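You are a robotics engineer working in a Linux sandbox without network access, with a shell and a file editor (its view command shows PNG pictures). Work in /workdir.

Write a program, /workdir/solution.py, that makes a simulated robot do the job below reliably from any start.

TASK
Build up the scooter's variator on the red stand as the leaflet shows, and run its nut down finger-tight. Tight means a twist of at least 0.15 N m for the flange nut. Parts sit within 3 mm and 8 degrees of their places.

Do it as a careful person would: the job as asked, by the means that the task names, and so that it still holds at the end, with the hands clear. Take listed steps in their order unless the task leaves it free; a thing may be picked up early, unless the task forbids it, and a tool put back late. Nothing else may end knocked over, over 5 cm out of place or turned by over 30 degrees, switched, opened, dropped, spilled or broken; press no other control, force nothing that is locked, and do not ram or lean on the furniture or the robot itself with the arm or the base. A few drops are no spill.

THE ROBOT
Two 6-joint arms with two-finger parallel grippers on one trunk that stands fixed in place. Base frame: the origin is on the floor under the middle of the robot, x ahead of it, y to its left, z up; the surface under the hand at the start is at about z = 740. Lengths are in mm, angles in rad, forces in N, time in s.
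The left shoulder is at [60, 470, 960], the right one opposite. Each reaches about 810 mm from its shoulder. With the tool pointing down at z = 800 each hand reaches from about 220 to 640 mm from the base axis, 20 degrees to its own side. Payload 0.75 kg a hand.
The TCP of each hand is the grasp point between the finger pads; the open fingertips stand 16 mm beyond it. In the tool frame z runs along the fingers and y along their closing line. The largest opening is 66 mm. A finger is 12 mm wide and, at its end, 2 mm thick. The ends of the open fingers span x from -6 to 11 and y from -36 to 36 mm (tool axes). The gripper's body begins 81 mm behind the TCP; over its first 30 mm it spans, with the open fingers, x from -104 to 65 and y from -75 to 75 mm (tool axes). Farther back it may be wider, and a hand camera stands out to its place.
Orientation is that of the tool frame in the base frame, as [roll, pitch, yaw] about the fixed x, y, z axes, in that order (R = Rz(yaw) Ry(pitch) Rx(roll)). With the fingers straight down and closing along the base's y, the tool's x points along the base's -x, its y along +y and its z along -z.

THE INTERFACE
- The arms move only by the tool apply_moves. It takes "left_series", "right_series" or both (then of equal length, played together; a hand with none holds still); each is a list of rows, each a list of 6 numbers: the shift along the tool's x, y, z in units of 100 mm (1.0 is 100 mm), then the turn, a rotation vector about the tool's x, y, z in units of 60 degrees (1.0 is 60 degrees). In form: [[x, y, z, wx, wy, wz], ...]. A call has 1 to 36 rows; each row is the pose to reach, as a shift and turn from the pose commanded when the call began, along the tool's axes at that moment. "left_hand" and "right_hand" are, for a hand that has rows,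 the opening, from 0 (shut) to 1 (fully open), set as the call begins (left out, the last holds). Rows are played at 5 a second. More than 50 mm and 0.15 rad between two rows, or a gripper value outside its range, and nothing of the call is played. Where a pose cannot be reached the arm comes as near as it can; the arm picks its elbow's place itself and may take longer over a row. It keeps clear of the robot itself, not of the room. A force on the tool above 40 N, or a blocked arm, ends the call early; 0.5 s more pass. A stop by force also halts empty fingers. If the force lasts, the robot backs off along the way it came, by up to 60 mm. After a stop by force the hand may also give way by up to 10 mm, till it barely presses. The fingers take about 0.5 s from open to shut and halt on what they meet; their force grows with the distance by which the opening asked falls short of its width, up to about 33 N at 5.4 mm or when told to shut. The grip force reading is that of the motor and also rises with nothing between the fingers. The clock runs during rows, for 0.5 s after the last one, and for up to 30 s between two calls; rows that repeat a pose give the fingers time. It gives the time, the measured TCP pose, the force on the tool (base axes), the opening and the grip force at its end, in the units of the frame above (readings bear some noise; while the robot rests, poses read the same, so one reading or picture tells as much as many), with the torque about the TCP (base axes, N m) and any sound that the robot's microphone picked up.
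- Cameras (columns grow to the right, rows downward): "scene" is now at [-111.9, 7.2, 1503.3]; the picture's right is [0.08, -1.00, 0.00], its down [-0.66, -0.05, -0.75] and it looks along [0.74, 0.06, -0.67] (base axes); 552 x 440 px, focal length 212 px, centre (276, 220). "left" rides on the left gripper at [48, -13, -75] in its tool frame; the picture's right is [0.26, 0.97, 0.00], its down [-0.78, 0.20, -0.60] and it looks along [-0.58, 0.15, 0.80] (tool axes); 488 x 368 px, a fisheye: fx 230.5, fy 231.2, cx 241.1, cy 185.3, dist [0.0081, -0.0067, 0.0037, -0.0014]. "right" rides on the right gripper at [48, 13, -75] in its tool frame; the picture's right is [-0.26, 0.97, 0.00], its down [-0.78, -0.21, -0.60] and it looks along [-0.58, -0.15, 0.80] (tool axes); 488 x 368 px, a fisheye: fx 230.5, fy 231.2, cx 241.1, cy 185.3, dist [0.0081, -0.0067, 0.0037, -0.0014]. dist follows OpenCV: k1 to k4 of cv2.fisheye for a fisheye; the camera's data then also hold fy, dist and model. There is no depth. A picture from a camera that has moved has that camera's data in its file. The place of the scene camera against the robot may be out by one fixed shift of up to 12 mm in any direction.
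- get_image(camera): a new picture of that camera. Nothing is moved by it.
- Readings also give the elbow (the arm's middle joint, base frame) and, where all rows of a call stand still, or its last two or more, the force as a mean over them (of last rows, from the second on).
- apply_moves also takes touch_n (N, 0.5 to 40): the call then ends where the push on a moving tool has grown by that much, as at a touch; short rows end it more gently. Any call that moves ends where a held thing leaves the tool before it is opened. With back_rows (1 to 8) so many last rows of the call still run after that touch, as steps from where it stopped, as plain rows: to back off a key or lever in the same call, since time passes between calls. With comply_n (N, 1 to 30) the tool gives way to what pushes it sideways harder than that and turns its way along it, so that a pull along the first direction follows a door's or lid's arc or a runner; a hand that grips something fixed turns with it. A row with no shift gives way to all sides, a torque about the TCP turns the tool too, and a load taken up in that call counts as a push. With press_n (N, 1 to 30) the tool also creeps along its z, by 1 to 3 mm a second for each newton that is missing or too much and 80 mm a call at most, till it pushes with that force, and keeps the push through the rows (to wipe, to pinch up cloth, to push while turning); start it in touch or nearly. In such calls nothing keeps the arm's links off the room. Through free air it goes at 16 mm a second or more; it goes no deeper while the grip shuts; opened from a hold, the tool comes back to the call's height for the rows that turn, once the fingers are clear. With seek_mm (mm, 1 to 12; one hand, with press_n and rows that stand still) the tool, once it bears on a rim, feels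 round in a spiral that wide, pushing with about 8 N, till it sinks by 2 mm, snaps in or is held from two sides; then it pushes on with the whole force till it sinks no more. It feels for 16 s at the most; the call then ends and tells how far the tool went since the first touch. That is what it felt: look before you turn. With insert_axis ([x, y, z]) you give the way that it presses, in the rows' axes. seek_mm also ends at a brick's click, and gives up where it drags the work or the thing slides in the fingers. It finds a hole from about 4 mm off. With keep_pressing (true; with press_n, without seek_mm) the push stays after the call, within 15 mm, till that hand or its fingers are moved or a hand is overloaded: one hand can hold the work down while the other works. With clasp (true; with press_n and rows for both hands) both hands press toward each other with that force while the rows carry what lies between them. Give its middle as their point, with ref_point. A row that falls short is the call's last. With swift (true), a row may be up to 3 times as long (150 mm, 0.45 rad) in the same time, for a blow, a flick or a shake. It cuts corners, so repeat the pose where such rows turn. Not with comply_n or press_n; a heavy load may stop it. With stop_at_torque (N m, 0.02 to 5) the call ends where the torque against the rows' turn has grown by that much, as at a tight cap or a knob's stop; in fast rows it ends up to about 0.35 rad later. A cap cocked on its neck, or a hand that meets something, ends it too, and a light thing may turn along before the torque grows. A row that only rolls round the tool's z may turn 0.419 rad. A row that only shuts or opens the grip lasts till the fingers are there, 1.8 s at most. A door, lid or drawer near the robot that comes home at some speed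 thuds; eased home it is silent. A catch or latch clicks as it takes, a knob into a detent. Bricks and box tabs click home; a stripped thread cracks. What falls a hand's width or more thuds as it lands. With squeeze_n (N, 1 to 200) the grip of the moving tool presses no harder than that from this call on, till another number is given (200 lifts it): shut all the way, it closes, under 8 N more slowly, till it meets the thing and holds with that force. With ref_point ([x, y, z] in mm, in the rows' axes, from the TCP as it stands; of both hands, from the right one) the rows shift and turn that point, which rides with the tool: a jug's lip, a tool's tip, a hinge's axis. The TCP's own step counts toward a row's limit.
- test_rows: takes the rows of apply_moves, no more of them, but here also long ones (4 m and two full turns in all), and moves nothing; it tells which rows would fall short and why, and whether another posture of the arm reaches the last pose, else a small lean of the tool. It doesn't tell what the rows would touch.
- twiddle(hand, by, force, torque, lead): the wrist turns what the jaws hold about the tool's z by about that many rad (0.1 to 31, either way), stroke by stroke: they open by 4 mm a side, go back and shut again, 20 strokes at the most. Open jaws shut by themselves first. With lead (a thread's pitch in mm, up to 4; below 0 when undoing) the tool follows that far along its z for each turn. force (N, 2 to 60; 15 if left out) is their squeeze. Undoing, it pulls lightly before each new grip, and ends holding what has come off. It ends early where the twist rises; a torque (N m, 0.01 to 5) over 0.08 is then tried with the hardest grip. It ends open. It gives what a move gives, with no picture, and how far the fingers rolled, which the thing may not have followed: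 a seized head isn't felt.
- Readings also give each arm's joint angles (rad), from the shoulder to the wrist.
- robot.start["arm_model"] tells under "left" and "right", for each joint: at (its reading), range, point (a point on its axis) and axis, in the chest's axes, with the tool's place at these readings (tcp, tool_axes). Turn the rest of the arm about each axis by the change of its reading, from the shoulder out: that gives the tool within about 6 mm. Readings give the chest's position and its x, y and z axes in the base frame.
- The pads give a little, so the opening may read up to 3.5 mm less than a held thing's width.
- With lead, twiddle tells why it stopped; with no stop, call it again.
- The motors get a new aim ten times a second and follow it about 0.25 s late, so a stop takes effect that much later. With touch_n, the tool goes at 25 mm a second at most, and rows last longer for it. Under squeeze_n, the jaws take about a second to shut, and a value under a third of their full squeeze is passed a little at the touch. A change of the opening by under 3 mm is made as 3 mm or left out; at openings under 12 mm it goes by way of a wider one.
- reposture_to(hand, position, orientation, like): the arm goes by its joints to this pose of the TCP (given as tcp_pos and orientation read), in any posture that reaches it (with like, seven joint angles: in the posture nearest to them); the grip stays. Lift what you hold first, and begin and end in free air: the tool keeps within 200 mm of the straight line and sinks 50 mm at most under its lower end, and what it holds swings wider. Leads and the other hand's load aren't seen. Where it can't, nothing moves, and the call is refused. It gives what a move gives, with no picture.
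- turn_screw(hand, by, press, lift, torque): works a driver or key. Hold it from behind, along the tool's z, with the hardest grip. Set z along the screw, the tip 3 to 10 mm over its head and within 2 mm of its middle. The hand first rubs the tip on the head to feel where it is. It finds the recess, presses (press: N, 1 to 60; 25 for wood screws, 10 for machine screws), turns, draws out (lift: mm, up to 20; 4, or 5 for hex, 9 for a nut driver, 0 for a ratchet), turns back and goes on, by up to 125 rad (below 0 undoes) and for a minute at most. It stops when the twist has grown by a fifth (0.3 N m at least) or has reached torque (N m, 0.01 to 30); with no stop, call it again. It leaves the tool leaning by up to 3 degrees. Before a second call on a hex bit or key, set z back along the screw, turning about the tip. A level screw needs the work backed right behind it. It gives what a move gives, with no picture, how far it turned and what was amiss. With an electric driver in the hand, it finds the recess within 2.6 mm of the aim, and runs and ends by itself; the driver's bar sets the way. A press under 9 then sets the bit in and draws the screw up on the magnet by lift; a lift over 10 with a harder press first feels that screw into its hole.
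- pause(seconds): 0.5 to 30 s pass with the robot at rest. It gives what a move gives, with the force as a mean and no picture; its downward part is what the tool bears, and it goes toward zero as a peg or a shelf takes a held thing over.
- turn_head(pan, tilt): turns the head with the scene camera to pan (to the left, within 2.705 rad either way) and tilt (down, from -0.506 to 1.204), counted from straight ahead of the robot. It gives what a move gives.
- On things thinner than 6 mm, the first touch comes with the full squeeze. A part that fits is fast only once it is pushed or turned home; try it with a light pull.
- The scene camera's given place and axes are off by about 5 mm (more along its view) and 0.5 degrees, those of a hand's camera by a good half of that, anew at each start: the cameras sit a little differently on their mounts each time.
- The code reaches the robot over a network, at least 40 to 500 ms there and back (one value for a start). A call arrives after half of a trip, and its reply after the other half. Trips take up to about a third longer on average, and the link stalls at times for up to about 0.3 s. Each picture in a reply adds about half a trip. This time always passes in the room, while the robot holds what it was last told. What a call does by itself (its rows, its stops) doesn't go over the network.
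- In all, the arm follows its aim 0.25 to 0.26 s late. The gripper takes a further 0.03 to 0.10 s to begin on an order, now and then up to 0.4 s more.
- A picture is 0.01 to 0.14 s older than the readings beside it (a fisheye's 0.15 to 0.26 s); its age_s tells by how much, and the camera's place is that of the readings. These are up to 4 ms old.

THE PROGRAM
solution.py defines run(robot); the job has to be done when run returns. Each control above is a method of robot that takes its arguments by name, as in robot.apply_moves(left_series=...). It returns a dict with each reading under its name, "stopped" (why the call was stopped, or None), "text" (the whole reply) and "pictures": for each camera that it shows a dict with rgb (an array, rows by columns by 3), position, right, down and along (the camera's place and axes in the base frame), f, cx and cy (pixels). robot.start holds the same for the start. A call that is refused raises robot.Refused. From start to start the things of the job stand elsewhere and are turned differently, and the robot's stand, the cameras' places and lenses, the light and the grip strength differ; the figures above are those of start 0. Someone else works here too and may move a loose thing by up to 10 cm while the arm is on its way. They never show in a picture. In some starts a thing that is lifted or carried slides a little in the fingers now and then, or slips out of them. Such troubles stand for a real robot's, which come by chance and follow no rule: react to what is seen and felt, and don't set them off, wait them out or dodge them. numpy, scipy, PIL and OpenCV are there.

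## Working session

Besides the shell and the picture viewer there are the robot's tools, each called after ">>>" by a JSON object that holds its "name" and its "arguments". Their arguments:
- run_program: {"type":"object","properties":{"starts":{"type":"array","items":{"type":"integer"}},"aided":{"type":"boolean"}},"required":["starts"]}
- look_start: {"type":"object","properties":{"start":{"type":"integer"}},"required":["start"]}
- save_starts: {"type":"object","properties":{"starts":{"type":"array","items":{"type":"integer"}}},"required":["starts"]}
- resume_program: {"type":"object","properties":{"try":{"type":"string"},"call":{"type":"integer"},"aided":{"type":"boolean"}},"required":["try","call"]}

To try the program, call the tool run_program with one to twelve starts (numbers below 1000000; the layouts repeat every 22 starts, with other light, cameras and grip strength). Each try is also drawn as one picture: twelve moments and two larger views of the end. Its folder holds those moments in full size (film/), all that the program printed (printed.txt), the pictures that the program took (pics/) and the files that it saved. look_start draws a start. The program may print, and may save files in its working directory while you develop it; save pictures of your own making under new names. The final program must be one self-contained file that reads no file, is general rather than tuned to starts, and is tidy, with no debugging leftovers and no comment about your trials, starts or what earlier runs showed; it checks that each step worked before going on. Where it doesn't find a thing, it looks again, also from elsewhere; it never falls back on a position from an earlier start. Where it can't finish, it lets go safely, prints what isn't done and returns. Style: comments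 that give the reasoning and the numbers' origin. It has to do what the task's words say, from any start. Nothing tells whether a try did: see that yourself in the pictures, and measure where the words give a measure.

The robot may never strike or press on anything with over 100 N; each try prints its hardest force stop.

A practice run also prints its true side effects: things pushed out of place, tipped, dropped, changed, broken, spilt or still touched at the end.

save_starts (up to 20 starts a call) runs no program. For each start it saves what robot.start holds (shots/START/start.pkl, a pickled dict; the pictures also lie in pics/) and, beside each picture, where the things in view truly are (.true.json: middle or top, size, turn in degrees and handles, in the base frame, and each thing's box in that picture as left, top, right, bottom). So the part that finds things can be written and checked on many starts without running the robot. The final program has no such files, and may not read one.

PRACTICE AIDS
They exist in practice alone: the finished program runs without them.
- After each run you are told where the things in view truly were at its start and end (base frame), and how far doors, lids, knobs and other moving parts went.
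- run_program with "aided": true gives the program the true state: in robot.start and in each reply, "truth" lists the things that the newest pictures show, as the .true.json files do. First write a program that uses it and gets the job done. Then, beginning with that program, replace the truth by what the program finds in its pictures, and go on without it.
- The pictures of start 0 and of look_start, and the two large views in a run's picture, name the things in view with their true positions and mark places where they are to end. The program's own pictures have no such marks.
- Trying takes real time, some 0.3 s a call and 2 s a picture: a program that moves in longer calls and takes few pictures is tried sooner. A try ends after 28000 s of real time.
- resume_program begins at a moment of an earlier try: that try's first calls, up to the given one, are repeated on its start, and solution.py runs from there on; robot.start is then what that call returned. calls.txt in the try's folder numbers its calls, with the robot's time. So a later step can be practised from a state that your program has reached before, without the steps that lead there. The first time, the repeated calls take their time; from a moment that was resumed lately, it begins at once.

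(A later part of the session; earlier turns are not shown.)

View /workdir/runs/040_start237/film.png

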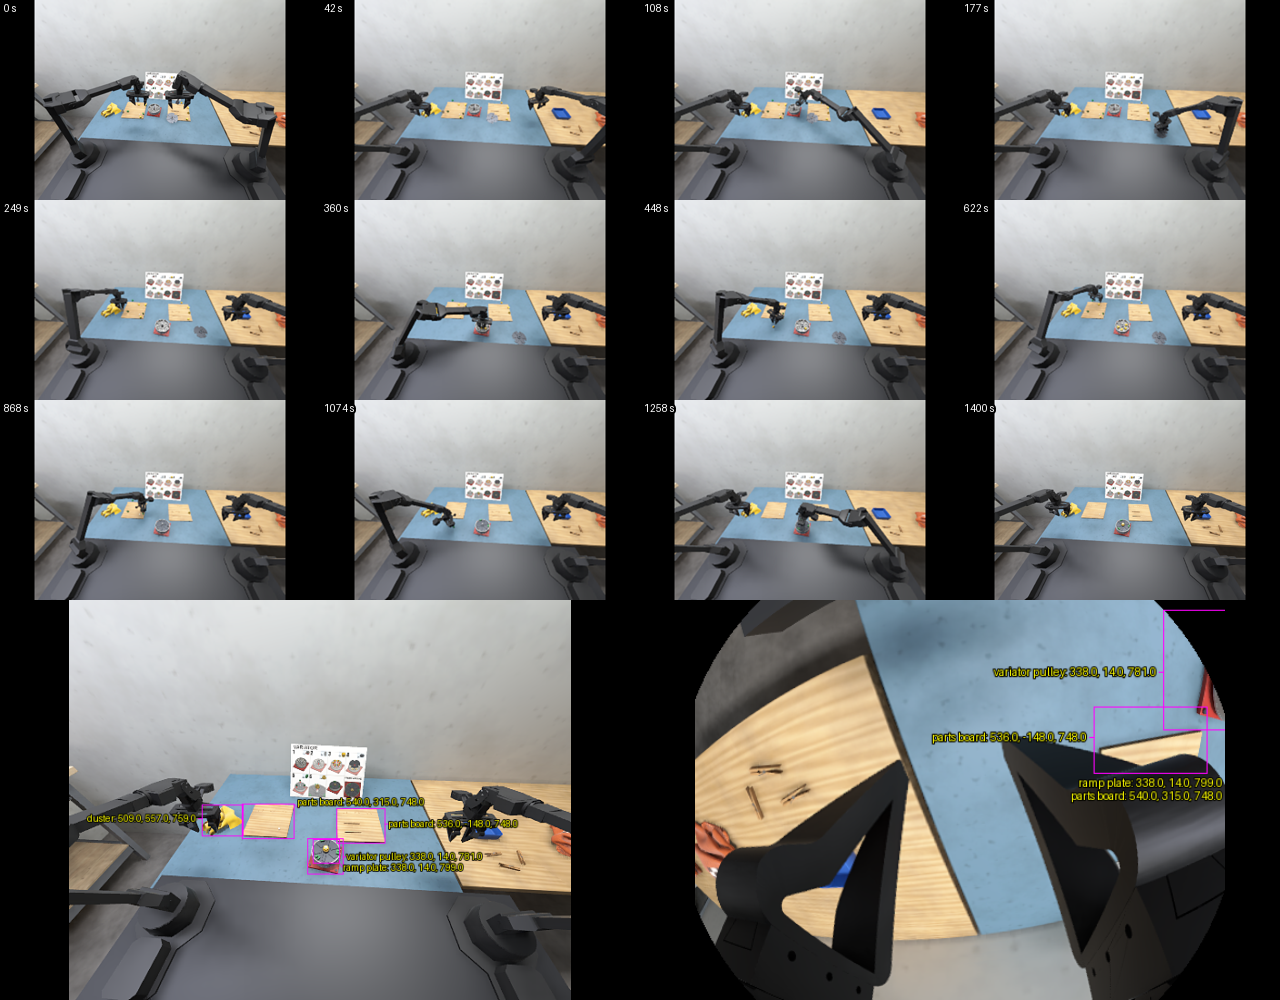

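```bash
cd /workdir && sed -n 90,135p runs/040_start237/log.txt | cut -c1-260; cat runs/040_start237/printed.txt | head; ls runs/040_start237 | head -20
```

```text
  pre-grasp 40 0.78 (0.3 0.6 0.7 | 0.3 -0.7 0.4)
  at grasp (0.2 -0.0 -1.3 | 0.2 -0.1 -0.3)
  hold 41 w 13.8 0.71 0.74 50 (-1.0 1.2 1.8 | 0.2 0.4 0.1)
  hold 42 w 13.8 0.69 0.72 45 (-0.6 0.0 1.6 | 0.5 -1.7 -0.0)
  stand in 42 left 0.71 476 (0.4 1.3 1.5 | -0.1 0.1 0.1)
  feel (0, 0) over (-0.6 -0.5 11.6 | -0.3 -0.2 -0.2) top 7.0
  then (1.9 -3.2 4.3 | -0.6 -0.4 0.0) aim 1.7 [0.2, 1.8, 4.6]
  stand in 43 left 0.81 621 (-0.2 0.3 1.1 | 0.0 0.0 0.0)
  stand in 44 left 0.77 825 (1.2 0.7 1.2 | -0.1 -0.0 0.1)
  seat roller 0.19 0.29 170 [0.3 -34.1 41.9 | z 1.00 -0.05 0.01 yaw 87.1] (-0.4 0.9 0.3 | -0.5 -2.9 0.0)
  stand in 45 left 0.77 470 (0.3 -0.0 1.3 | -0.0 0.1 0.0)
  stand in 46 left 0.85 636 (-0.3 -0.0 0.9 | 0.1 -0.1 0.0)
  seat roller 0.30 0.42 324 [-1.4 -34.1 40.5 | z 0.98 -0.03 -0.22 yaw 88.1] (-0.4 -0.5 -1.4 | 12.6 -1.9 -0.0)
a roller does not sit well
CHECKPOINT roller1 call 152 cpu 55
  examine 47 [('roller', '0.67', '[302.0 23.8 784.5 | z -0.07 -0.68 0.73 yaw 98.6]'), ('roller', '0.50', '[300.6 25.4 788.1 | z -1.00 -0.00 -0.00 yaw 116.8]')]
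  examine 48 [('roller', '0.73', '[302.6 23.3 783.8 | z -0.14 -0.62 0.78 yaw 81.6]'), ('roller', '0.38', '[302.3 23.4 783.2 | z -0.99 0.13 0.02 yaw 0.3]')]
plan roller cost 125 ('left', 20, 'lean 36', 32, False, '')
  pre-grasp 49 0.64 (-1.9 -4.8 -0.7 | -2.6 0.8 2.7)
left arm stopped: stopped in row 3 (left hand): the force on the tool passed its limit at 40 N (the readings are from after the stop); the commanded pose is now the measured one
  at grasp (-1.7 4.1 -7.7 | -0.4 -0.5 -0.1)
  hold 50 w 18.6 0.50 0.56 73 (-0.1 0.9 1.6 | -0.3 1.4 -0.3)
  hold 51 w 18.6 0.60 0.63 54 (2.4 -0.9 -4.1 | 0.4 -4.0 0.1)
   press 2 (-0.2 0.0 -2.2 | 0.1 0.3 0.0) [-9.0, 5.7, 8.5]
  laid [335.1 269.4 749.8 | z 0.86 -0.51 -0.00 yaw 59.5] foot 739.8 lean 18
  examine 52 [('roller', '0.73', '[334.0 270.8 750.8 | z 0.89 -0.46 0.04 yaw 156.0]'), ('roller', '0.30', '[335.6 269.3 747.6 | z 0.02 -0.00 1.00 yaw -0.0]')]
plan roller cost 14 ('left', 15, 'lean 2', 27, True, '')
  pre-grasp 53 0.70 (0.6 0.2 -0.2 | 0.3 0.6 0.5)
  at grasp (-0.3 0.3 -0.4 | 0.0 -0.0 0.2)
  hold 54 w 13.8 0.55 0.57 50 (-0.8 0.1 1.0 | 0.2 0.0 -0.0)
  hold 55 w 13.8 0.63 0.65 55 (-0.2 1.2 0.5 | -0.2 -0.0 -0.2)
  stand in 55 left 0.77 414 (-0.2 0.3 1.4 | 0.2 0.0 0.0)
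  feel (0, 0) over (0.3 -0.5 10.1 | -0.1 0.1 -0.3) top 7.0
  then (0.4 0.0 0.9 | -0.1 -0.1 0.1) aim 1.7 [2.7, -3.1, 3.7]
  stand in 56 left 0.78 778 (-0.6 -0.4 1.3 | -0.1 -0.1 -0.2)
  stand in 57 left 0.81 680 (1.0 -0.1 1.1 | -0.1 0.0 0.2)
  seat roller 0.57 0.73 168 [-29.7 -16.9 41.5 | z -0.48 0.88 0.02 yaw -151.1] (0.5 0.5 0.2 | -1.0 -1.1 0.0)
CHECKPOINT roller2 call 192 cpu 64
  examine 58 [('nut', '0.79', '[514.7 -251.1 755.8 | z -0.02 0.00 1.00 yaw -0.3]'), ('nut', '0.54', '[517.6 -250.7 747.4 | z 0.01 0.00 1.00 yaw -0.6]')]
  examine 59 [('roller', '0.70', '[580.3 -253.6 759.6 | z 0.22 -0.98 -0.01 yaw -76.0]'), ('roller', '0.40', '[584.9 -253.0 750.0 | z 0.36 -0.93 0.01 yaw 122.4]')]
  examine 60 [('roller', '0.63', '[580.6 -254.6 759.2 | z 0.16 -0.98 0.09 yaw 96.5]'), ('roller', '0.34', '[580.7 -252.0 754.8 | z -0.87 -0.35 0.36 yaw 19.8]')]
plan roller cost 19 ('right', 15, 'lean 16', 27, True, '')
  pre-grasp 61 0.68 (1.0 0.6 0.1 | -0.3 -0.1 -1.7)
  at grasp (0.3 -0.6 -0.6 | -0.1 -0.4 0.2)
  hold 62 w 14.0 0.64 0.69 57 (0.4 -0.2 0.1 | 0.2 0.0 -0.4)
  hold 63 w 13.8 0.73 0.76 55 (0.2 -0.0 -0.6 | 0.1 -0.1 0.0)
a roller does not sit well
the variator is built and its nut is tight
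boss1.ck
calls.txt
film
film.png
lags.pkl
log.txt
pics
plate1.ck
printed.txt
roller1.ck
roller2.ck
roller3.ck
roller4.ck
roller5.ck
roller6.ck
slide1.ck
slide2.ck
slide3.ck
solution.py
survey.ck
```

```bash
cd /workdir && cat src/k_steps.py
```

```text
STEPS = {"boss": 1, "roller": 6, "plate": 1, "slide": 3, "nut": 1}  # as on the leaflet
COVERS = {"plate": "roller", "slide": "plate", "nut": "slide"}  # what each step builds upon
# The least score of a fit that shows a part in its seat; the bare pulley's edges give up to 0.35.
SURE = {"boss": 0.42, "roller": 0.34, "plate": 0.52, "slide": 0.34}
# Where a part is tried in turn (tool x and y, mm). The camera judges x worst, along its view.
SEARCH = (0, 0), (0, 0), (1.8, 0), (-1.8, 0), (0, 1.6), (0, -1.6), (3.5, 0), (-3.5, 0)
SKIRT = STAND.points[np.linalg.norm(STAND.points[:, :2], axis=1) > 61][::3]  # foot and rim


class Fitter(Worker):
    """Builds the variator."""

    goal = None  # the place chosen for the stand
    checked = None  # the kind of part last seen to be all in place

    # ------------------------------------------------------------ bringing the stand near

    def track_of(self, start, goal):
        """The points that the stand's skirt passes on the straight way between two places."""
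        ways = np.linspace(start, goal, 14) - self.bench.stand[:2, 3]
        return np.concatenate([carry(shift(*way) @ self.bench.stand, SKIRT) for way in ways])

    def board_room(self, start, goal):
        gaps = ndimage.distance_transform_edt(self.bench.heights == TABLE) * CELL
        return np.percentile(gaps[cells(self.track_of(start, goal))], 0.3)

    def working_place(self):
        """Where both arms reach all round the stud with the hand upright, clear of the boards.

        The slides go in farthest out and have to be upright, so their side is favoured.
        """
        side = np.sign(sum(part.p[1] for part in self.candidates("slide")))
        places = [np.array([x, y], float) for x in (335, 345, 355, 365) for y in range(-30, 31, 6)]
        return min(places, key=lambda p: abs(p[0] - 338) / 10 + abs(p[1] - 18 * side) / 5
                   - min(self.board_room(p, p), 10))

    def next_stop(self):
        """The working place, or a place beside it where a board's corner bars the straight way."""
        here = self.bench.stand[:2, 3]
        if here[0] < self.goal[0] + 25:
            return self.goal
        return min((self.goal + (0, aside) for aside in range(-96, 97, 8)),
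                   key=lambda p: abs(p[1] - self.goal[1]) - 10 * min(self.board_room(here, p), 15))

    def stud_grasp(self, goal):
        """An arm and a grasp low on the stud that hold for the whole way to goal."""
        here, solids = self.bench.stand, self.bench.solids()
        move = shift(*(goal - here[:2, 3]) * 1.15)
        best = np.inf, None, None
        for cost, arm, grasp in self.planner.picks(here, grasps("stand")):
            T = here @ grasp.T
            # Pulled across the pads the round stud creeps out, so a pad's face should push it.
            across = norm(np.cross(T[:3, 1], unit(move[:3, 3])))
            cost += posture_cost(arm, move @ T, 30) + 100 * across ** 2
            if cost < best[0]:
                cost += room_cost(self.bench.clearance(T, 28, solids) - 1)
                best = min(best, (cost, arm, T), key=lambda option: option[0])
        return best[1:]

    def drag(self, goal):
        """Slide the stand by its bare stud, in a straight line to goal."""
        arm, T = self.stud_grasp(goal)
        if arm is None:
            raise Trouble("the stand is out of reach")
        print("drag", arm.hand, goal, "lean %.0f" % lean(T))  #D
        G = inv(self.bench.stand) @ T
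        self.travel(arm, T @ shift(z=-55), 28)
        seen = self.sight(arm.look(), 2 * DEG)
        if seen is None:
            return
        T = seen @ G
        for back in 25, 0:
            arm.glide(T @ shift(z=-back), spacing=6)
            arm.settle(T @ shift(z=-back), 1.5)
        arm.grip(0)
        start, way = arm.tool, np.r_[goal - seen[:2, 3], 0]
        # The stand takes some 13 N to slide. The arm gives under that, most of all round its
        # shoulder, so the aim runs ahead by a lead that is corrected after each leg.
        outward = unit((start[:3, 3] - SHOULDER[arm.hand]) * [1, 1, 0])
        lead, last = 22 * unit(way) - 14 * (unit(way) @ outward) * outward + 2 * UP, start
        for gone in [*np.arange(15, norm(way) - 10, 35), norm(way)]:
            if not 7 < arm.width < 14:
                break
            aim = pose(gone * unit(way) + lead) @ start
            arm.follow(arm.line(aim, last, spacing=6), free=False)
            behind = (gone * unit(way) - (arm.tool - start)[:3, 3]) * [1, 1, 0]
            print("  drag behind", behind, arm.reply[arm.hand + "_wrist_force"], D6(gap(arm.tool, start)))  #D
            if arm.reply["stopped"] or norm(behind) > 22:  # something is in the way
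                break
            lead, last = lead + 0.7 * behind, aim
        arm.command_known = False  # anchoring the command anew takes the strain off the arm
        self.bench.stand = pose((arm.tool - start)[:3, 3] * [1, 1, 0]) @ self.bench.stand
        self.let_go(arm, 30, 60)

    def seek_stand(self, view):
        """The best fit of a stand that may have gone some way and turned."""
        known, screens = self.bench.stand, self.fitted_solids()
        fit = sight_stand(view, known, screens, 10 * DEG)
        if fit.agree > 0.75:
            return fit
        fits = [sight_stand(view, known @ rz(a * DEG), screens, 10 * DEG)
                for a in (-32, -16, 16, 32)]
        anew = discover_stand(Colours(view))
        if anew:
            T = max((anew.T @ rz(k * PI / 3) for k in range(6)), key=lambda T:
                    likeness(view, MARKS, [T], 0.8)[0] - 0.15 * norm(gap(T, known)[3:]))
            fits.append(sight_stand(view, T, screens, 2 * DEG))
        return max([fit] + fits, key=lambda fit: fit.agree)

    def relocate_stand(self):
        """Find the stand again after it has moved. False if it does not show."""
        self.stay += 1
        middle = carry(self.bench.stand, 45 * UP)
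        for distance in 175, 260, 330:
            for arm in sorted(self.arms, key=lambda arm: norm(arm.tool[:3, 3] - middle)):
                view = self.view_of(arm, middle, distance, off=8)
                if view is None:
                    continue
                fit = self.seek_stand(view)
                known, self.bench.stand = self.bench.stand, fit.T
                if fit.agree > 0.55 and self.sight(view) is not None:
                    self.recalibrate()
                    return True
                self.bench.stand = known
        return False

    def bring_stand_near(self):
        """No hand reaches down upright over the stand where it is put, so slide it nearer."""
        if self.goal is None:
            self.goal = self.working_place()
        for _ in range(8):
            # Once parts are in, a little creeping under the pushes is let pass.
            if self.bench.from_stud(np.r_[self.goal, 0]) < (25 if self.bench.fitted else 11):
                return
            stop = self.next_stop()
            track = self.track_of(self.bench.stand[:2, 3], stop)
            blocking = [part for part in self.bench.parts
                        if part.failures < 3 and self.bench.from_stud(part.p) > RIM
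                        and part.solid[0].distance(carry(inv(part.T), track)).min() < 10]
            print("goal", self.goal, stop, "blocking", [(p.kind, p.p.round()) for p in blocking])  #D
            for part in blocking:
                self.clear_away(part, [self.goal, stop])
            if not blocking:
                self.drag(stop)
                if not self.relocate_stand():
                    raise Trouble("the red stand was lost from sight")
        raise Trouble("the stand could not be brought within reach")

    # ------------------------------------------------------------ looking at the work

    def stand_in(self, view):
        """The stand's pose as a hand close over it sees it; what is hidden is taken as known."""
        bench, behind = self.bench, copy.copy(view)
        behind.screens = view.screens + self.fitted_solids()
        prior = spread((2, 2, 1), (0.3, 0.3, 0.6))
        fit = fit_edges([behind], STAND, bench.stand, prior, (5, 4, 3, 2, 2))
        if fit.agree < 0.8:  # it may have caught on the wrong one of the pulley's many rings
            found = sweep(behind, STAND, bench.stand, 2.5 * DEG)[0]
            starts = [pose(view.on_level(view.pixel(found[:3, 3]), TABLE), bench.stand[:3, :3])]
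            starts += [pose(aside) @ bench.stand for aside in ring(3.5, 0, 6)]
            other = max((fit_edges([behind], STAND, T, spread((3, 3, 1), (0.3, 0.3, 2)))
                         for T in starts), key=lambda fit: fit.agree)
            fit = other if other.agree > fit.agree + 0.1 else fit
        print("  stand in", view.index, view.arm.hand, "%.2f" % fit.agree, fit.count, D6(gap(fit.T, bench.stand)))  #D
        dev_mark(view, "stand", fit.T)  #D
        if fit.agree < 0.4 and fit.count > 40:
            raise Trouble("the stand is no longer where it was")
        # The stand creeps when it is pushed. The first 1.5 mm may as well be the arm's own error.
        d = gap(fit.T, bench.stand) * [1, 1, 0, 0, 0, 1]
        crept = 1 - 1.5 / max(norm(d[:2]), 1.5) if fit.agree > 0.7 else 0
        bench.stand = nudge(bench.stand, d * max(0.5 * min(fit.count / 400, 1), crept))
        return fit.T

    def work_picture(self, view):
        """A picture of the stand, placed by the stand itself so that the arm's errors drop out."""
        seen = self.stand_in(view)
        view, move = copy.copy(view), self.bench.stand @ inv(seen)
        view.T, view.screens = move @ view.T, [(shape, move @ T) for shape, T in view.screens]
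        return Colours(view), self.bench.stand

    def measure(self, kind, seat, pictures):
        """The fit of a part at its seat, and its pose in the stand's frame."""
        others = [(STAND, np.eye(4))] + [(SHAPES[other], T) for other, T in self.bench.fitted
                                         if T is not seat]
        placed = []
        for colours, stand in pictures:
            placed.append(colours.among([]))
            view = placed[-1].view
            view.T = inv(stand) @ view.T
            view.screens = [(shape, inv(stand) @ T) for shape, T in view.screens] + others
        fits = []
        # A wide search may catch on the edges beside a part, so it has to be clearly better.
        for prior, spans, doubt in ((spread(1.2, 4), (3, 3, 2, 2), 0),
                                    (spread(2.5, 6), (6, 5, 4, 3, 3, 2, 2), 0.03)):
            fit = fit_edges([colours.view for colours in placed], SHAPES[kind], seat, prior, spans)
            each = [refit(colours, kind, fit.T, spread(0.5, 1), (2, 2)) for colours in placed]
            fit.score = np.average([one.score for one in each],
                                   weights=[one.count + 1 for one in each]) - doubt
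            fits.append(fit)
        fit = max(fits, key=lambda fit: fit.score)
        for colours, one in zip(placed, each):  #D
            dev_mark(colours.view, kind, fit.T, "seat %.2f" % one.score)  #D
        return fit

    def sits_well(self, kind, seat, fit):
        """The task allows 3 mm and 8 degrees; the plate must also leave room for the slides."""
        off = gap(inv(seat) @ fit.T, np.eye(4))
        angles = off[3:5] if kind in ("boss", "roller", "nut") else off[3:]
        print("  seat", kind, "%.2f %.2f %d" % (fit.score, fit.agree, fit.count), P6(fit.T), D6(off))  #D
        return (fit.score > SURE[kind] and np.abs(off[:3]).max() < 2.8
                and norm(angles) < (2 if kind == "plate" else 6.5) * DEG)

    def inspect(self, arm, kind, seats):
        """Check some seats from two sides, or from four when in doubt. True if all is well.

        A part that does not sit well is listed as loose again, so that it is built in anew.
        """
        bench, pictures = self.bench, []
        middle = np.mean([seat[:3, 3] for seat in seats], 0)
        for tilt, swings in (22, (-55, 45)), (0, (-130, 110)):  # slanting views tell the height
            for swing in swings:
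                target = carry(bench.stand, middle)
                view = self.view_of(arm, target, 145, lean=tilt, swing=swing, off=8)
                if view is not None:
                    pictures.append(self.work_picture(view))
            fits = [(seat, self.measure(kind, seat, pictures)) for seat in seats if pictures]
            wrong = [(seat, fit) for seat, fit in fits if not self.sits_well(kind, seat, fit)]
            if not wrong:
                self.checked = kind if len(seats) == STEPS[kind] else None
                return True
        self.checked = None
        for seat, fit in wrong:
            print(f"a {kind} does not sit well")
            bench.fitted = [item for item in bench.fitted if item[1] is not seat]
            if fit.score > SURE[kind]:
                bench.parts.append(Part(COLOUR[kind], bench.stand @ fit.T, kind))
        note_small_parts([colours for colours, _ in pictures], bench)
        return False

    # ------------------------------------------------------------ building in

    def aim(self, arm, kind, grasp, seat):
        """The tool's pose with the held part in its seat, from one picture of both."""
        place = self.stand_in(self.check_hold(arm, kind, grasp)) @ seat
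        T = place @ grasp.T
        if kind == "nut" and lean(T) < 8:  # the wrist turns it, so the hand has to be upright
            T = pose(place[:3, 3]) @ upright(-T[:3, 2]) @ pose(-place[:3, 3]) @ T
        if arm.joints(T, -0.05) is None or lean(T) > LEAN[kind] + 8:
            raise Trouble(f"the {kind} has turned in the fingers")
        return T

    def height(self, arm, T):
        return (arm.tool - T)[2, 3]

    def check_down(self, arm, kind, T, mm):
        print("  down", D6(gap(arm.tool, T)), arm.reply[arm.hand + "_wrist_force"])  #D
        if abs(self.height(arm, T)) > mm:
            raise Trouble(f"the {kind} does not come to rest at the height of its seat")

    def attempts(self, arm, kind, grasp, seat, top):
        """Lower a part at the opening that it meets at this height over its seat, again and again.

        Yields the tool's pose with the part in its seat. If the caller finds that the part has
        not gone in, it is lifted, measured anew and tried a little aside.
        """
        for aside in [(x, y) for x, y in SEARCH if kind != "roller" or x == 0]:
            T = self.aim(arm, kind, grasp, seat) @ shift(*aside)
            arm.glide(shift(z=top + 4) @ T, spacing=3)
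            arm.settle(shift(z=top + 4) @ T, 0.9)
            print("  feel", aside, "over", D6(gap(arm.tool, T)), "top %.1f" % top)  #D
            yield T
            arm.glide(shift(z=top + 10) @ T)
        raise Trouble(f"the {kind} does not go in")

    def lower(self, arm, T, z):
        """Bear down towards z over T. Returns how high over T the hand comes to rest."""
        arm.glide(shift(z=z) @ T, spacing=2.5, free=False)
        print("  then", D6(gap(arm.tool, T)), "aim %.1f" % z, arm.reply[arm.hand + "_wrist_force"])  #D
        return self.height(arm, T)

    def thread_on(self, arm, kind, grasp, seat, coax=None):
        """Get a part at least 4.5 mm down over the tip of the stud."""
        top = STUD_TOP + foot(SHAPES[kind], seat) - seat[2, 3]
        for T in self.attempts(arm, kind, grasp, seat, top):
            if self.lower(arm, T, top - 8) > top - 6 and coax:
                coax()
                print("  coaxed", (arm.tool - T)[:3, 3])  #D
            if self.height(arm, T) < top - 4.5:
                return T

    def fit_boss(self, arm, grasp, seat):
        T = self.thread_on(arm, "boss", grasp, seat)
        # The fingertips stay over the pulley's hub (40 mm high); the boss slides the rest.
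        tips = carry(T, TIPS)[:, 2].mean() - TABLE
        arm.glide(shift(z=max(44 - tips, 3)) @ T, spacing=5, free=False)
        self.check_down(arm, "boss", T, 20)

    def fit_roller(self, arm, grasp, seat):
        # Its underside meets the top of the channel's walls 7 mm over the seat.
        for T in self.attempts(arm, "roller", grasp, seat, 7):
            # The fingertips, too thick for the channel, stop on its walls.
            enough = max(5.2, TABLE + WALLS - carry(T, TIPS)[:, 2].min() + 2)
            if self.lower(arm, T, enough - 3.5) < enough:
                return

    def fit_plate(self, arm, grasp, seat):
        T = self.thread_on(arm, "plate", grasp, seat)
        arm.glide(shift(z=10) @ T, spacing=4, free=False)
        # More of the stand shows from here, to turn the notches onto the ribs by.
        T = self.aim(arm, "plate", grasp, seat)
        arm.glide(shift(z=5) @ T, spacing=3, free=False)
        arm.glide(T, spacing=3, free=False)
        self.check_down(arm, "plate", T, 8)

    def fit_slide(self, arm, grasp, seat):
        # Its lower end meets the top of the rib 9 mm over the seat.
        for T in self.attempts(arm, "slide", grasp, seat, 9):
            if self.lower(arm, T, 1) > 3:
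                arm.press(6, 6)
            if self.height(arm, T) < 4.5:
                arm.press(10, 10)
            # The plate tips by some 4 mm under the push, so a slide that only stands on the edge
            # of its notch gets to about 3 mm over the seat, and one that is home to well below.
            if self.height(arm, T) < 1.2:
                return self.check_down(arm, "slide", T, 9)

    def fit_nut(self, arm, grasp, seat):
        def twirl():
            """Turned to and fro under a light push, the nut finds the stud's plain tip."""
            first = -1.4 * np.sign(arm.read[5])
            for angle in first, -first:
                arm.roll(angle, 0.1, press_n=4, stop_at_torque=0.2)

        self.thread_on(arm, "nut", grasp, seat, twirl)
        arm.roll(2 * PI, 0.1, press_n=4, stop_at_torque=0.2)

    def build_in(self, kind):
        """Fetch a part, put it into a free seat, let go and look whether it sits well."""
        arm, grasp = self.fetch(kind)
        seat = self.planner.seating(arm, kind, grasp, self.bench.solids())[1]
        self.travel(arm, shift(z=ENTRY[kind]) @ self.bench.stand @ seat @ grasp.T)
        fit = {"boss": self.fit_boss, "roller": self.fit_roller, "plate": self.fit_plate,
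               "slide": self.fit_slide, "nut": self.fit_nut}[kind]
        fit(arm, grasp, seat)
        self.bench.fitted.append((kind, seat))
        if kind == "nut":
            return
        arm.held = None
        arm.grip(grasp.width + (5 if kind == "roller" else 8))
        arm.withdraw(shift(z=40) @ arm.tool @ shift(z=-10))
        self.inspect(arm, kind, [seat])

    # ------------------------------------------------------------ running the nut down

    def nut_in(self, arm, height):
        """The nut's pose as the open hand round it sees it, and its height: the old, if unclear."""
        view = arm.look()
        stand, colours = self.stand_in(view), Colours(view)
        flats = heading((inv(stand) @ view.tool)[:, 0])
        fit = max((refit(colours, "nut", stand @ shift(z=z) @ rz(flats + angle * DEG),
                         spread((0.4, 0.4, 3), (1, 1, 10)))
                   for z in range(73, 86, 3) for angle in (-20, 0, 20)), key=lambda fit: fit.score)
        T = inv(stand) @ fit.T
        print("  nut %.2f" % fit.score, P6(T))  #D
        dev_mark(view, "nut", fit.T)  #D
        height = T[2, 3] if fit.score > 0.5 else height
        return pose(carry(stand, height * UP)) @ rz(heading(fit.T[:, 0])), height

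    def grip_nut(self, arm, nut, aside):
        """Shut the fingers on two flats, the tips 1.5 mm over the flange, the wrist wound back."""
        holds = [nut @ rz(k * PI / 3) @ DOWN @ shift(-aside, 0, -13.2) for k in range(6)]
        holds = [T for T in holds if arm.joints(T, 0.05) is not None]
        if not holds:
            raise Trouble("the nut is out of reach")
        T = min(holds, key=lambda T: arm.joints(T)[5])
        arm.follow([arm.joints(T)])
        arm.settle(T)
        arm.grip(0)
        if arm.width < 14:  # the bare stud is 12 mm thick
            self.bench.fitted.pop()
            raise Trouble("the nut is not on the stud")

    def run_nut_down(self):
        """Stroke by stroke of the wrist, 1.25 mm a turn, till it has twice stopped on the twist."""
        top = self.bench.stand @ shift(z=95)
        arm = min(self.arms, key=lambda arm: norm((arm.tool - top)[:3, 3]))
        arm.held, stops, stopped, height = None, 0, False, 80
        if norm((arm.tool - top)[:2, 3]) > 8:
            for above in 25, 0:
                self.travel(arm, shift(z=above) @ pose(top[:3, 3]) @ DOWN, 44)
        for _ in range(20):
            arm.grip(34)
            nut, height = self.nut_in(arm, height)
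            # The nut's middle is 79 mm up where the thread takes it, and 72 mm on the hub.
            stops += stopped and height < 75.5
            if stops == 2:
                return self.let_go(arm, 40, 70)
            if stopped:  # a slow short stroke asks for more; past 0.5 rad the pads would jump
                self.grip_nut(arm, nut, 2)
                arm.roll(0.4, 0.02, stop_at_torque=0.28)
            else:
                self.grip_nut(arm, nut, 0)
                push = {"press_n": 4} if height > 78.5 else {}  # till the thread has it
                arm.roll(2 * PI, 0.1, stop_at_torque=0.18, **push)
            stopped = "torque" in (arm.reply["stopped"] or "")
            print("  stroke", "q5 %.2f" % arm.read[5], "w %.1f" % arm.width, arm.reply[arm.hand + "_torque"], stopped)  #D
            if stopped and height > 77:  # it binds far from home: ease it, never force it
                arm.roll(-1.5, 0.1)
                stopped = False
        raise Trouble("the nut does not get tight")

    # ------------------------------------------------------------ the whole job

    def rise(self):
        """Lift the hands straight out of whatever they are at."""
        for arm in self.arms:
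            if not arm.held and arm.width < 30:
                arm.grip(arm.width + 6)
            arm.withdraw(arm.at(self.raised(arm, arm.q, TABLE + 150)))

    def circle_stand(self):
        """Pictures of the stand from all round."""
        views = [self.view_of(arm, carry(self.bench.stand, 30 * UP), 200, swing=swing, off=12)
                 for arm in self.arms for swing in (-60, 60)]
        return [view for view in views if view]

    def recover(self):
        """After a mishap nothing is taken as known: empty the hands and look at all again."""
        self.checked = None
        self.rise()
        if not self.relocate_stand():
            print("the red stand does not show clearly; something may be lying on it")
        for arm in self.arms:
            if arm.held:
                self.lay(arm)
        close = self.circle_stand()
        self.take_stock(self.sweep_bench(), close)

    def left(self):
        return [kind for kind, count in STEPS.items() if len(self.bench.seats(kind)) < count]

    def take_a_step(self):
        """Build in the next part, unless something else has to come first."""
        bench, kind = self.bench, self.left()[0]
        for part in bench.parts:
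            if part.colour == "grey" and bench.at_stand(part) and part.failures < 3:
                return self.clear_away(part, [])
        # Each part was checked as it went in, but a later one may have jogged it.
        below = COVERS.get(kind, self.checked)
        if below != self.checked:
            return self.inspect(self.nearer_arm(bench.stand[:3, 3]), below, bench.seats(below))
        self.bring_stand_near()
        self.build_in(kind)
        dev_save(self, "%s%d" % (kind, len(bench.seats(kind)))) if kind != "nut" else None  #D

    def assemble(self):
        """Go through the steps, recovering from each mishap, till the nut is tight."""
        upset = False
        for _ in range(60):
            self.mind_the_time()
            try:
                if upset:
                    self.recover()
                upset = False
                if not self.left():
                    return self.run_nut_down()
                self.take_a_step()
            except TimeoutError:
                raise
            except Exception as trouble:
                print(trouble)
                isinstance(trouble, Trouble) or __import__("traceback").print_exc()  #D
                upset = True
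        raise Trouble("too much has gone wrong")

    def stand_back(self):
        self.rise()
        for arm in self.arms:
            if arm.held:
                self.lay(arm)
            self.park(arm)


def run(robot):
    robot = Counter(robot)  #D
    fitter = Fitter(robot)
    try:
        fitter.get_to_know()
        dev_save(fitter, "survey")  #D
        fitter.assemble()
        print("the variator is built and its nut is tight")
    except Exception as error:
        __import__("traceback").print_exc()  #D
        print(f"stopping: {error}")
        print("not done: " + ", ".join(fitter.left() + ["tightening the nut"]))
    try:
        fitter.stand_back()
    except Exception as error:
        print(f"the hands could not be drawn back: {error}")
    dev_dump()  #D
```

```bash
cd /workdir && cat src/j_job.py
```

```text
# ---------------------------------------------------------------- the job

PATIENCE = 3600  # s; the job takes about 1200 s when nothing goes wrong


class Worker:
    """Moves the arms about the bench and keeps the picture of the bench up to date."""

    def __init__(self, robot):
        self.robot = robot
        self.arms = [Arm(robot, hand) for hand in HANDS]
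        self.bench = Bench()
        self.planner = Planner(self.bench, self.arms)
        self.sightings, self.stay, self.sweeps = [], 0, 0
        self.carried = None  # the part last taken, with its grasp

    def mind_the_time(self):
        if max(arm.reply["t"] for arm in self.arms) > PATIENCE:
            raise TimeoutError("too much has gone wrong")

    # ------------------------------------------------------------ getting about

    def raised(self, arm, q, z):
        """The posture with the tool at least at height z, drawn in where the reach demands."""
        T = arm.at(q)
        inward = unit((SHOULDER[arm.hand] - T[:3, 3]) * [1, 1, 0])
        for back in range(0, 200, 4):
            higher = arm.joints(pose(inward * back + UP * max(z - T[2, 3], 0)) @ T, -0.07)
            if higher is not None:
                return higher
        return q

    def route(self, arm, goal, opening):
        """Up, across by the joints and down again, as low as leaves 14 mm of room."""
        solids, opening = self.bench.solids(), max(opening, arm.width)

        def room(q):
            return self.bench.clearance(arm.at(q), opening, solids, arm.held)

        def between(a, b):
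            n = int(np.abs((b - a) * [28, 28, 20, 10, 10, 7.5]).max()) + 1  # about 20 mm apart
            return [a + (b - a) * (i + 1) / n for i in range(n)]

        ends = arm.tool[2, 3], arm.at(goal)[2, 3]
        tight = min(room(arm.q), room(goal)) - 1
        best = (-np.inf, None)
        for z in [min(ends)] + list(np.arange(max(ends), max(max(ends), 960) + 1, 20)):
            a, b = self.raised(arm, arm.q, z), self.raised(arm, goal, z)
            lifts, across = between(arm.q, a) + between(b, goal), between(a, b)
            spare = min(min(map(room, across)) - 14, min(map(room, lifts)) - min(tight, 5))
            if spare > best[0]:
                best = spare, [a, b, goal]
            if spare >= 0:
                break
        return best[1]

    def travel(self, arm, T, opening=None):
        """Go to a pose clear of everything, the other hand making way."""
        goal = arm.joints(T)
        if goal is None:
            raise Trouble("a pose is out of reach")
        for other in self.arms:
            if other is not arm and norm((other.tool - T)[:2, 3]) < 380:
                self.park(other)
        for _ in range(3):
            if not arm.follow(self.route(arm, goal, opening or 0), opening=opening):
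                arm.glide(shift(z=20) @ arm.tool)
            elif norm((arm.tool - T)[:3, 3]) < 25:
                print("   arrived", D6(gap(arm.tool, T))) if norm((arm.tool - T)[:3, 3]) > 6 else None  #D
                return
            print("   short", D6(gap(arm.tool, T)), arm.read, goal)  #D
        raise Trouble("the arm does not get to where it was sent")

    def park(self, arm):
        home = shift(300, arm.side * 440, 960) @ DOWN
        if norm((arm.tool - home)[:3, 3]) > 40:
            arm.follow(self.route(arm, arm.joints(home), 0))

    def viewpoint(self, arm, p, distance, lean=10, swing=0, off=15):
        """A free pose from which p shows ahead of the fingers, off degrees from the tool's axis."""
        sight = turn(unit(np.cross(UP, -arm.mount[:3, 3])) * off * DEG)[:3, 2]
        outward = heading(p - SHOULDER[arm.hand])
        solids = self.bench.solids()
        options = itertools.product((0, 30, 70), range(0, 60, 10), (0, 25, -25, 60, -60))
        for farther, more, aside in sorted(options, key=lambda o: o[0] + o[1] + abs(o[2]) / 2):
            T = rz(outward + (swing + aside) * DEG) @ ry(-(lean + more) * DEG) @ DOWN
            T = pose(p - carry(T, arm.mount[:3, 3] + (distance + farther) * sight)) @ T
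            if arm.joints(T, 0.05) is None or self.bench.clearance(T, 66, solids, arm.held) <= 12:
                continue
            eye = carry(T, arm.mount[:3, 3])
            sightline = eye + np.outer(np.linspace(0, 1 - 25 / distance, 30), p - eye)
            if self.bench.stand is None or self.bench.from_stud(p) < RIM \
                    or self.bench.room(sightline, np.zeros(30), self.bench.assembly()) > 8:
                return T
        return None

    def view_of(self, arm, p, distance, **options):
        T = self.viewpoint(arm, p, distance, **options)
        if T is None:
            return None
        self.travel(arm, T, opening=None if arm.held else 66)
        return arm.look()

    # ------------------------------------------------------------ the stand and the calibration

    def fitted_solids(self):
        return self.bench.assembly()[1:]

    def sight(self, view, search=0.0):
        """The stand's pose as this picture shows it, or None; it also serves the calibration."""
        fit = sight_stand(view, self.bench.stand, self.fitted_solids(), search)
        print("  stand in", view.index, view.arm.hand, "%.2f" % fit.agree, fit.count, D6(gap(fit.T, self.bench.stand)))  #D
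        dev_mark(view, "stand", fit.T)  #D
        if fit.agree < 0.55 or fit.count < 120:
            return None
        self.sightings.append(Sighting(view, fit, self.stay))
        return fit.T

    def recalibrate(self):
        self.bench.stand = calibrate(self.arms, self.sightings[:16] + self.sightings[16:][-16:])

    def sweep_bench(self):
        """Pictures of all the bench that the arms can reach, each time from other places."""
        views, n = [], self.sweeps
        self.sweeps += 1
        for arm in self.arms:
            for x, y in (290, 370), (450, 400), (600, 340), (610, 110), (440, 150), (300, 110):
                p = np.array([x + 30 * np.sin(2 * n), arm.side * (y + 40 * np.sin(n)), TABLE])
                views.append(self.view_of(arm, p, 250, lean=5, swing=25 * np.sin(4 * n), off=8))
            self.park(arm)
        return [view for view in views if view]

    def find_stand(self, views):
        """Find the stand, and calibrate both arms on it."""
        fits = [(discover_stand(Colours(view)), view) for view in views]
        fits = [(fit.agree * min(fit.count / 700, 1), fit.T) for fit, _ in fits if fit]
        print("discover", [(round(s, 2), P6(T)) for s, T in fits])  #D
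        if not fits or max(score for score, _ in fits) < 0.4:
            return False
        T = max(fits, key=lambda item: item[0])[1]
        self.bench.stand = shift(T[0, 3], T[1, 3], TABLE) @ rz(heading(T[:, 0]))
        # Views that differ in lean and roll tell the wrist's offsets apart.
        close = []
        for arm in self.arms:
            for distance, lean, swing in (190, 0, 75), (190, 35, 0), (190, 0, -75):
                close.append(self.view_of(arm, carry(self.bench.stand, 45 * UP), distance,
                                          lean=lean, swing=swing, off=5))
            self.park(arm)
        close = self.close_views = [view for view in close if view]
        seen = [(view, self.sight(view, 10 * DEG)) for view in close]
        seen = [(view, T) for view, T in seen if T is not None]
        if {view.arm for view, _ in seen} != set(self.arms):
            self.sightings.clear()
            return False
        marks = [sum(likeness(view, MARKS, [T @ rz(k * PI / 3)], 0.8)[0] for view, T in seen)
                 for k in range(6)]
        print("marks", np.array(marks))  #D
        for sighting in self.sightings:
            sighting.seen = sighting.seen @ rz(np.argmax(marks) * PI / 3)
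        self.recalibrate()
        # With the cameras placed better, the fits are made anew, and in the wide views too.
        self.sightings.clear()
        for view in close + views:
            if norm(view.eye - self.bench.stand[:3, 3]) < 340:
                self.sight(view.place(), 3 * DEG)
        self.recalibrate()
        return True

    # ------------------------------------------------------------ the loose parts

    def take_stock(self, wide, close):
        """List what lies about, from wide views of the bench and close views of the stand."""
        pictures = [Colours(view.place()) for view in wide + close]
        if not self.bench.fixtures:
            self.bench.find_leaflet(pictures)
        self.bench.chart(pictures)
        for kind in "plate", "boss":
            if not self.bench.seats(kind) and not self.candidates(kind):
                note_steel_part(pictures, self.bench, kind, pictures[len(wide):])
        note_small_parts(pictures, self.bench)
        for colours in pictures:
            forget_missing(colours, self.bench)
        print([(p.kind or p.colour, p.p.round().tolist()) for p in self.bench.parts])  #D

    def get_to_know(self):
        for _ in range(3):
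            views = self.sweep_bench()
            for arm in self.arms:
                arm.find_fingers([view for view in views if view.arm is arm])
            if self.find_stand([view.place() for view in views]):
                return self.take_stock(views, self.close_views)
        raise Trouble("the red stand was not found")

    def nearer_arm(self, p):
        return min(self.arms, key=lambda arm: norm((p - SHOULDER[arm.hand])[:2]))

    def examine(self, part):
        """Tell from close by what a part is and how it lies. False if it is not there."""
        self.mind_the_time()
        bench, grey = self.bench, part.colour == "grey"
        kinds = [part.kind] if grey else [kind for kind in COLOUR if COLOUR[kind] == part.colour]
        arm, size = self.nearer_arm(part.p), SHAPES[kinds[0]].radius
        strayed = bench.at_stand(part)
        around, pictures, fits = [], [], []
        for swing in 0, 65, -65:
            view = self.view_of(arm, part.p, 125 + size, swing=swing)
            if view is None:
                continue
            around.append(Colours(view))
            colours = around[-1].among(bench.assembly())
            spots = [view.on_level(view.pixel(p), part.p[2])
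                     for p, _, _ in patches(colours, bench, part.colour, part)]
            spots = [p for p in spots if norm(p - part.p) < size + 14]
            if grey and strayed or colours.dazzled(part.p):  # there it makes no patch of its own
                spots.append(part.p)
            if not spots:
                if pictures or strayed:
                    continue
                break
            pictures.append(colours)
            found = recognise(colours, kinds, min(spots, key=lambda p: norm(p - part.p)), bench)
            fits += distinct(found + ([track(colours, part.kind, part.T)] if part.kind else []), 4)
            if len(pictures) > 1:
                fits = [cross_check(pictures, fit) for fit in fits]
            fits = distinct(fits, 4)
            print("  examine", view.index, [(f.kind, "%.2f" % f.score, P6(f.T)) for f in fits[:2]])  #D
            dev_mark(view, fits[0].kind, fits[0].T, "%.2f" % fits[0].score)  #D
            lead = fits[0].score - max([fit.score for fit in fits[1:]] + [0])
            # Steel mirrors, and near a board's edge the height is open: both need two pictures.
            plain = not grey and not strayed and len(bench.floors(part.p, size + 3)) == 1
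            if (fits[0].score > 0.45 and lead > 0.04 if len(pictures) > 1 else
                    fits[0].score > 0.6 and lead > 0.1 and plain):
                break
        bench.parts.remove(part)
        fit = fits[0] if fits else None
        if fit and any(norm((fit.T - T)[:3, 3]) < 5 for _, T in bench.assembly()):
            fit = None  # that one is built in already
        # A coloured thing that keeps showing badly is still there, so the best guess has to do.
        if fit and fit.score > (0.25 if grey or part.failures < 2 else 0.08):
            part.kind, part.T = fit.kind, resting(pictures[-1].view, fit, bench)
            # The same thing may have been listed twice, from two sides.
            bench.parts = [other for other in bench.parts if other.colour != part.colour
                           or norm((other.p - part.p)[:2]) > 11] + [part]
        elif grey:
            bench.decoys.append(part.p)
        elif fit and part.failures < 2:
            part.kind, part.failures = None, part.failures + 1
            bench.parts.append(part)
        for colours in around:
            forget_missing(colours, bench)
        note_small_parts(around[-1:], bench)
        return part in bench.parts and part.kind is not None

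    def check_hold(self, arm, kind, grasp):
        """Measure how the part sits in the fingers now. Returns the picture that showed it."""
        view = arm.look()
        view.held = None
        colours, shape, expected = Colours(view.place()), SHAPES[kind], view.tool @ inv(grasp.T)
        # Faces that lie flat on the pads leave a part free only to slide and to swing between them.
        prior = spread((2.5, 0.8, 2.5), 10 if grasp.rough else (0.8, 10, 0.8), view.tool)

        def best(starts):
            return max((refit(colours, kind, T, prior, (5, 4, 3, 3, 2, 2)) for T in starts),
                       key=lambda fit: fit.score)

        fit = best([expected, sweep(view, shape, expected, 0.05, 1.5)[0]])
        if fit.score < 0.45:  # it may have slid along the pads, or swung between them
            moves = [shift(x, 0, z) @ pose(PAD) @ ry(angle * DEG) @ pose(-PAD)
                     for x in (-4, 0, 4) for z in (0, 5) for angle in (-20, 0, 20)]
            slid = best([view.tool @ move @ inv(grasp.T) for move in moves])
            fit = slid if slid.score > fit.score + 0.1 else fit
        print("  hold", view.index, "w %.1f" % arm.width, "%.2f %.2f %d" % (fit.score, fit.agree, fit.count), D6(gap(inv(view.tool) @ fit.T, inv(grasp.T))))  #D
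        dev_mark(view, kind, fit.T, "hold %.2f" % fit.score)  #D
        grasp.seen = fit.score > 0.3
        if grasp.seen:
            grasp.T = inv(fit.T) @ view.tool
        arm.held = view.held = shape, inv(grasp.T)
        return view.place()

    def take(self, part, arm, grasp, opening):
        """Pick a part up. False if it was no longer where it had been seen, or did not come."""
        lift = max(ENTRY[part.kind] * (self.bench.from_stud(part.p) < RIM), 30)
        self.travel(arm, part.T @ grasp.T @ shift(z=-30), opening)
        colours = Colours(arm.look()).among(self.bench.assembly())
        fit = track(colours, part.kind, part.T)
        print("  pre-grasp", colours.view.index, "%.2f" % fit.score, D6(gap(fit.T, part.T)))  #D
        dev_mark(colours.view, part.kind, fit.T, "pre %.2f" % fit.score)  #D
        if fit.score > 0.3:
            part.T = fit.T
        elif part.failures < 2:  # a part that stays put but shows badly is taken all the same
            return False
        T = part.T @ grasp.T
        for back in 14, 0:
            arm.glide(T @ shift(z=-back), spacing=5)
            arm.settle(T @ shift(z=-back))
        print("  at grasp", D6(gap(inv(T) @ arm.tool, np.eye(4))))  #D
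        # Closing draws the part to the middle, but leaves it as it lay in the other directions.
        off = inv(T) @ arm.tool
        grasp.T = grasp.T @ shift(off[0, 3], 0, off[2, 3])
        arm.grip(0)
        if grasp.holds(arm.width):
            arm.glide(shift(z=lift) @ T, spacing=6)
            if grasp.holds(arm.width):
                self.bench.parts.remove(part)
                self.carried = part, grasp
                self.check_hold(arm, part.kind, grasp)
                return True
            if arm.width > 4:
                arm.glide(shift(z=3) @ T, spacing=6, free=False)
        print(f"the {part.kind} is not in the fingers as planned")
        part.misses.append(T)
        self.let_go(arm, max(opening, arm.width + 6))
        return False

    def let_go(self, arm, opening, away=30):
        arm.held = None
        arm.grip(opening)
        arm.withdraw(arm.tool @ shift(z=-away))

    def lay(self, arm, keep_clear=()):
        """Set the held part down on the mat, as near to the way it goes in as can be."""
        part, grasp = self.carried
        spots, solids = self.planner.spots(arm, part, keep_clear), self.bench.solids()
        T = self.planner.laying(arm, part, grasp, spots, solids)[1]
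        if not spots:
            raise Trouble(f"there is no place to put the {part.kind}")
        if T is None:  # it sits askew in the fingers, and has to settle as it will
            T = pose(spots[0]) @ DOWN @ inv(grasp.T)
            T = shift(z=max(foot(SHAPES[part.kind], T) + TABLE - T[2, 3], 17)) @ T
        self.planner.shunned.append(T[:2, 3])  # till the place has proved good
        self.travel(arm, shift(z=22) @ T @ grasp.T)
        self.check_hold(arm, part.kind, grasp)
        arm.glide(shift(z=3) @ T @ grasp.T, spacing=5)
        arm.press(2, 7)
        part.T, part.laid = arm.tool @ inv(grasp.T), part.laid + 1
        part.failures, part.misses = 0, []
        if part.p[2] - foot(SHAPES[part.kind], part.T) > TABLE + 12:
            raise Trouble(f"the {part.kind} does not get down to the mat")
        self.planner.shunned.pop()
        print("  laid", P6(part.T), "foot %.1f" % (part.p[2] - foot(SHAPES[part.kind], part.T)), "lean %.0f" % lean(arm.tool))  #D
        self.let_go(arm, arm.width + 10)
        self.bench.parts.append(part)

    def clear_away(self, part, keep_clear):
        """Move a part that is in the way to a free place."""
        if part in self.bench.parts and self.examine(part):
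            plan = self.planner.plan(part, False, keep_clear)
            if plan and self.take(part, *plan[:3]):
                self.lay(plan[0], keep_clear)
            else:
                part.failures += 1

    def candidates(self, kind):
        found = [part for part in self.bench.parts
                 if part.kind == kind or part.kind is None and part.colour == COLOUR[kind]]
        return sorted(found, key=lambda part: (part.failures, self.bench.from_stud(part.p) > RIM,
                                               -part.laid, part.kind is None, part.p[0]))

    def fetch(self, kind):
        """Get a part into a hand, held so that it can be built in. Returns arm and grasp."""
        for _ in range(16):
            if not self.candidates(kind):
                raise Trouble(f"no {kind} is in sight")
            part = self.candidates(kind)[0]
            if not self.examine(part) or part.kind != kind:
                continue
            plan = self.planner.plan(part)
            if plan and self.take(part, *plan[:3]):
                arm, grasp, _, direct = plan
                cost = self.planner.seating(arm, kind, grasp, self.bench.solids())[0]
                if direct and cost < np.inf and (grasp.seen or part.laid > 2):
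                    return arm, grasp
                self.lay(arm)
                continue
            part.failures += 1
            if plan is None and part.failures > 3:
                break
            if plan is None and part.failures > 1:  # its neighbours may leave the fingers no room
                for other in [other for other in self.bench.parts if other is not part]:
                    if norm(other.p - part.p) < other.solid[0].radius + part.solid[0].radius + 25:
                        self.clear_away(other, [part.p[:2]])
        raise Trouble(f"the {kind} could not be picked up")
```

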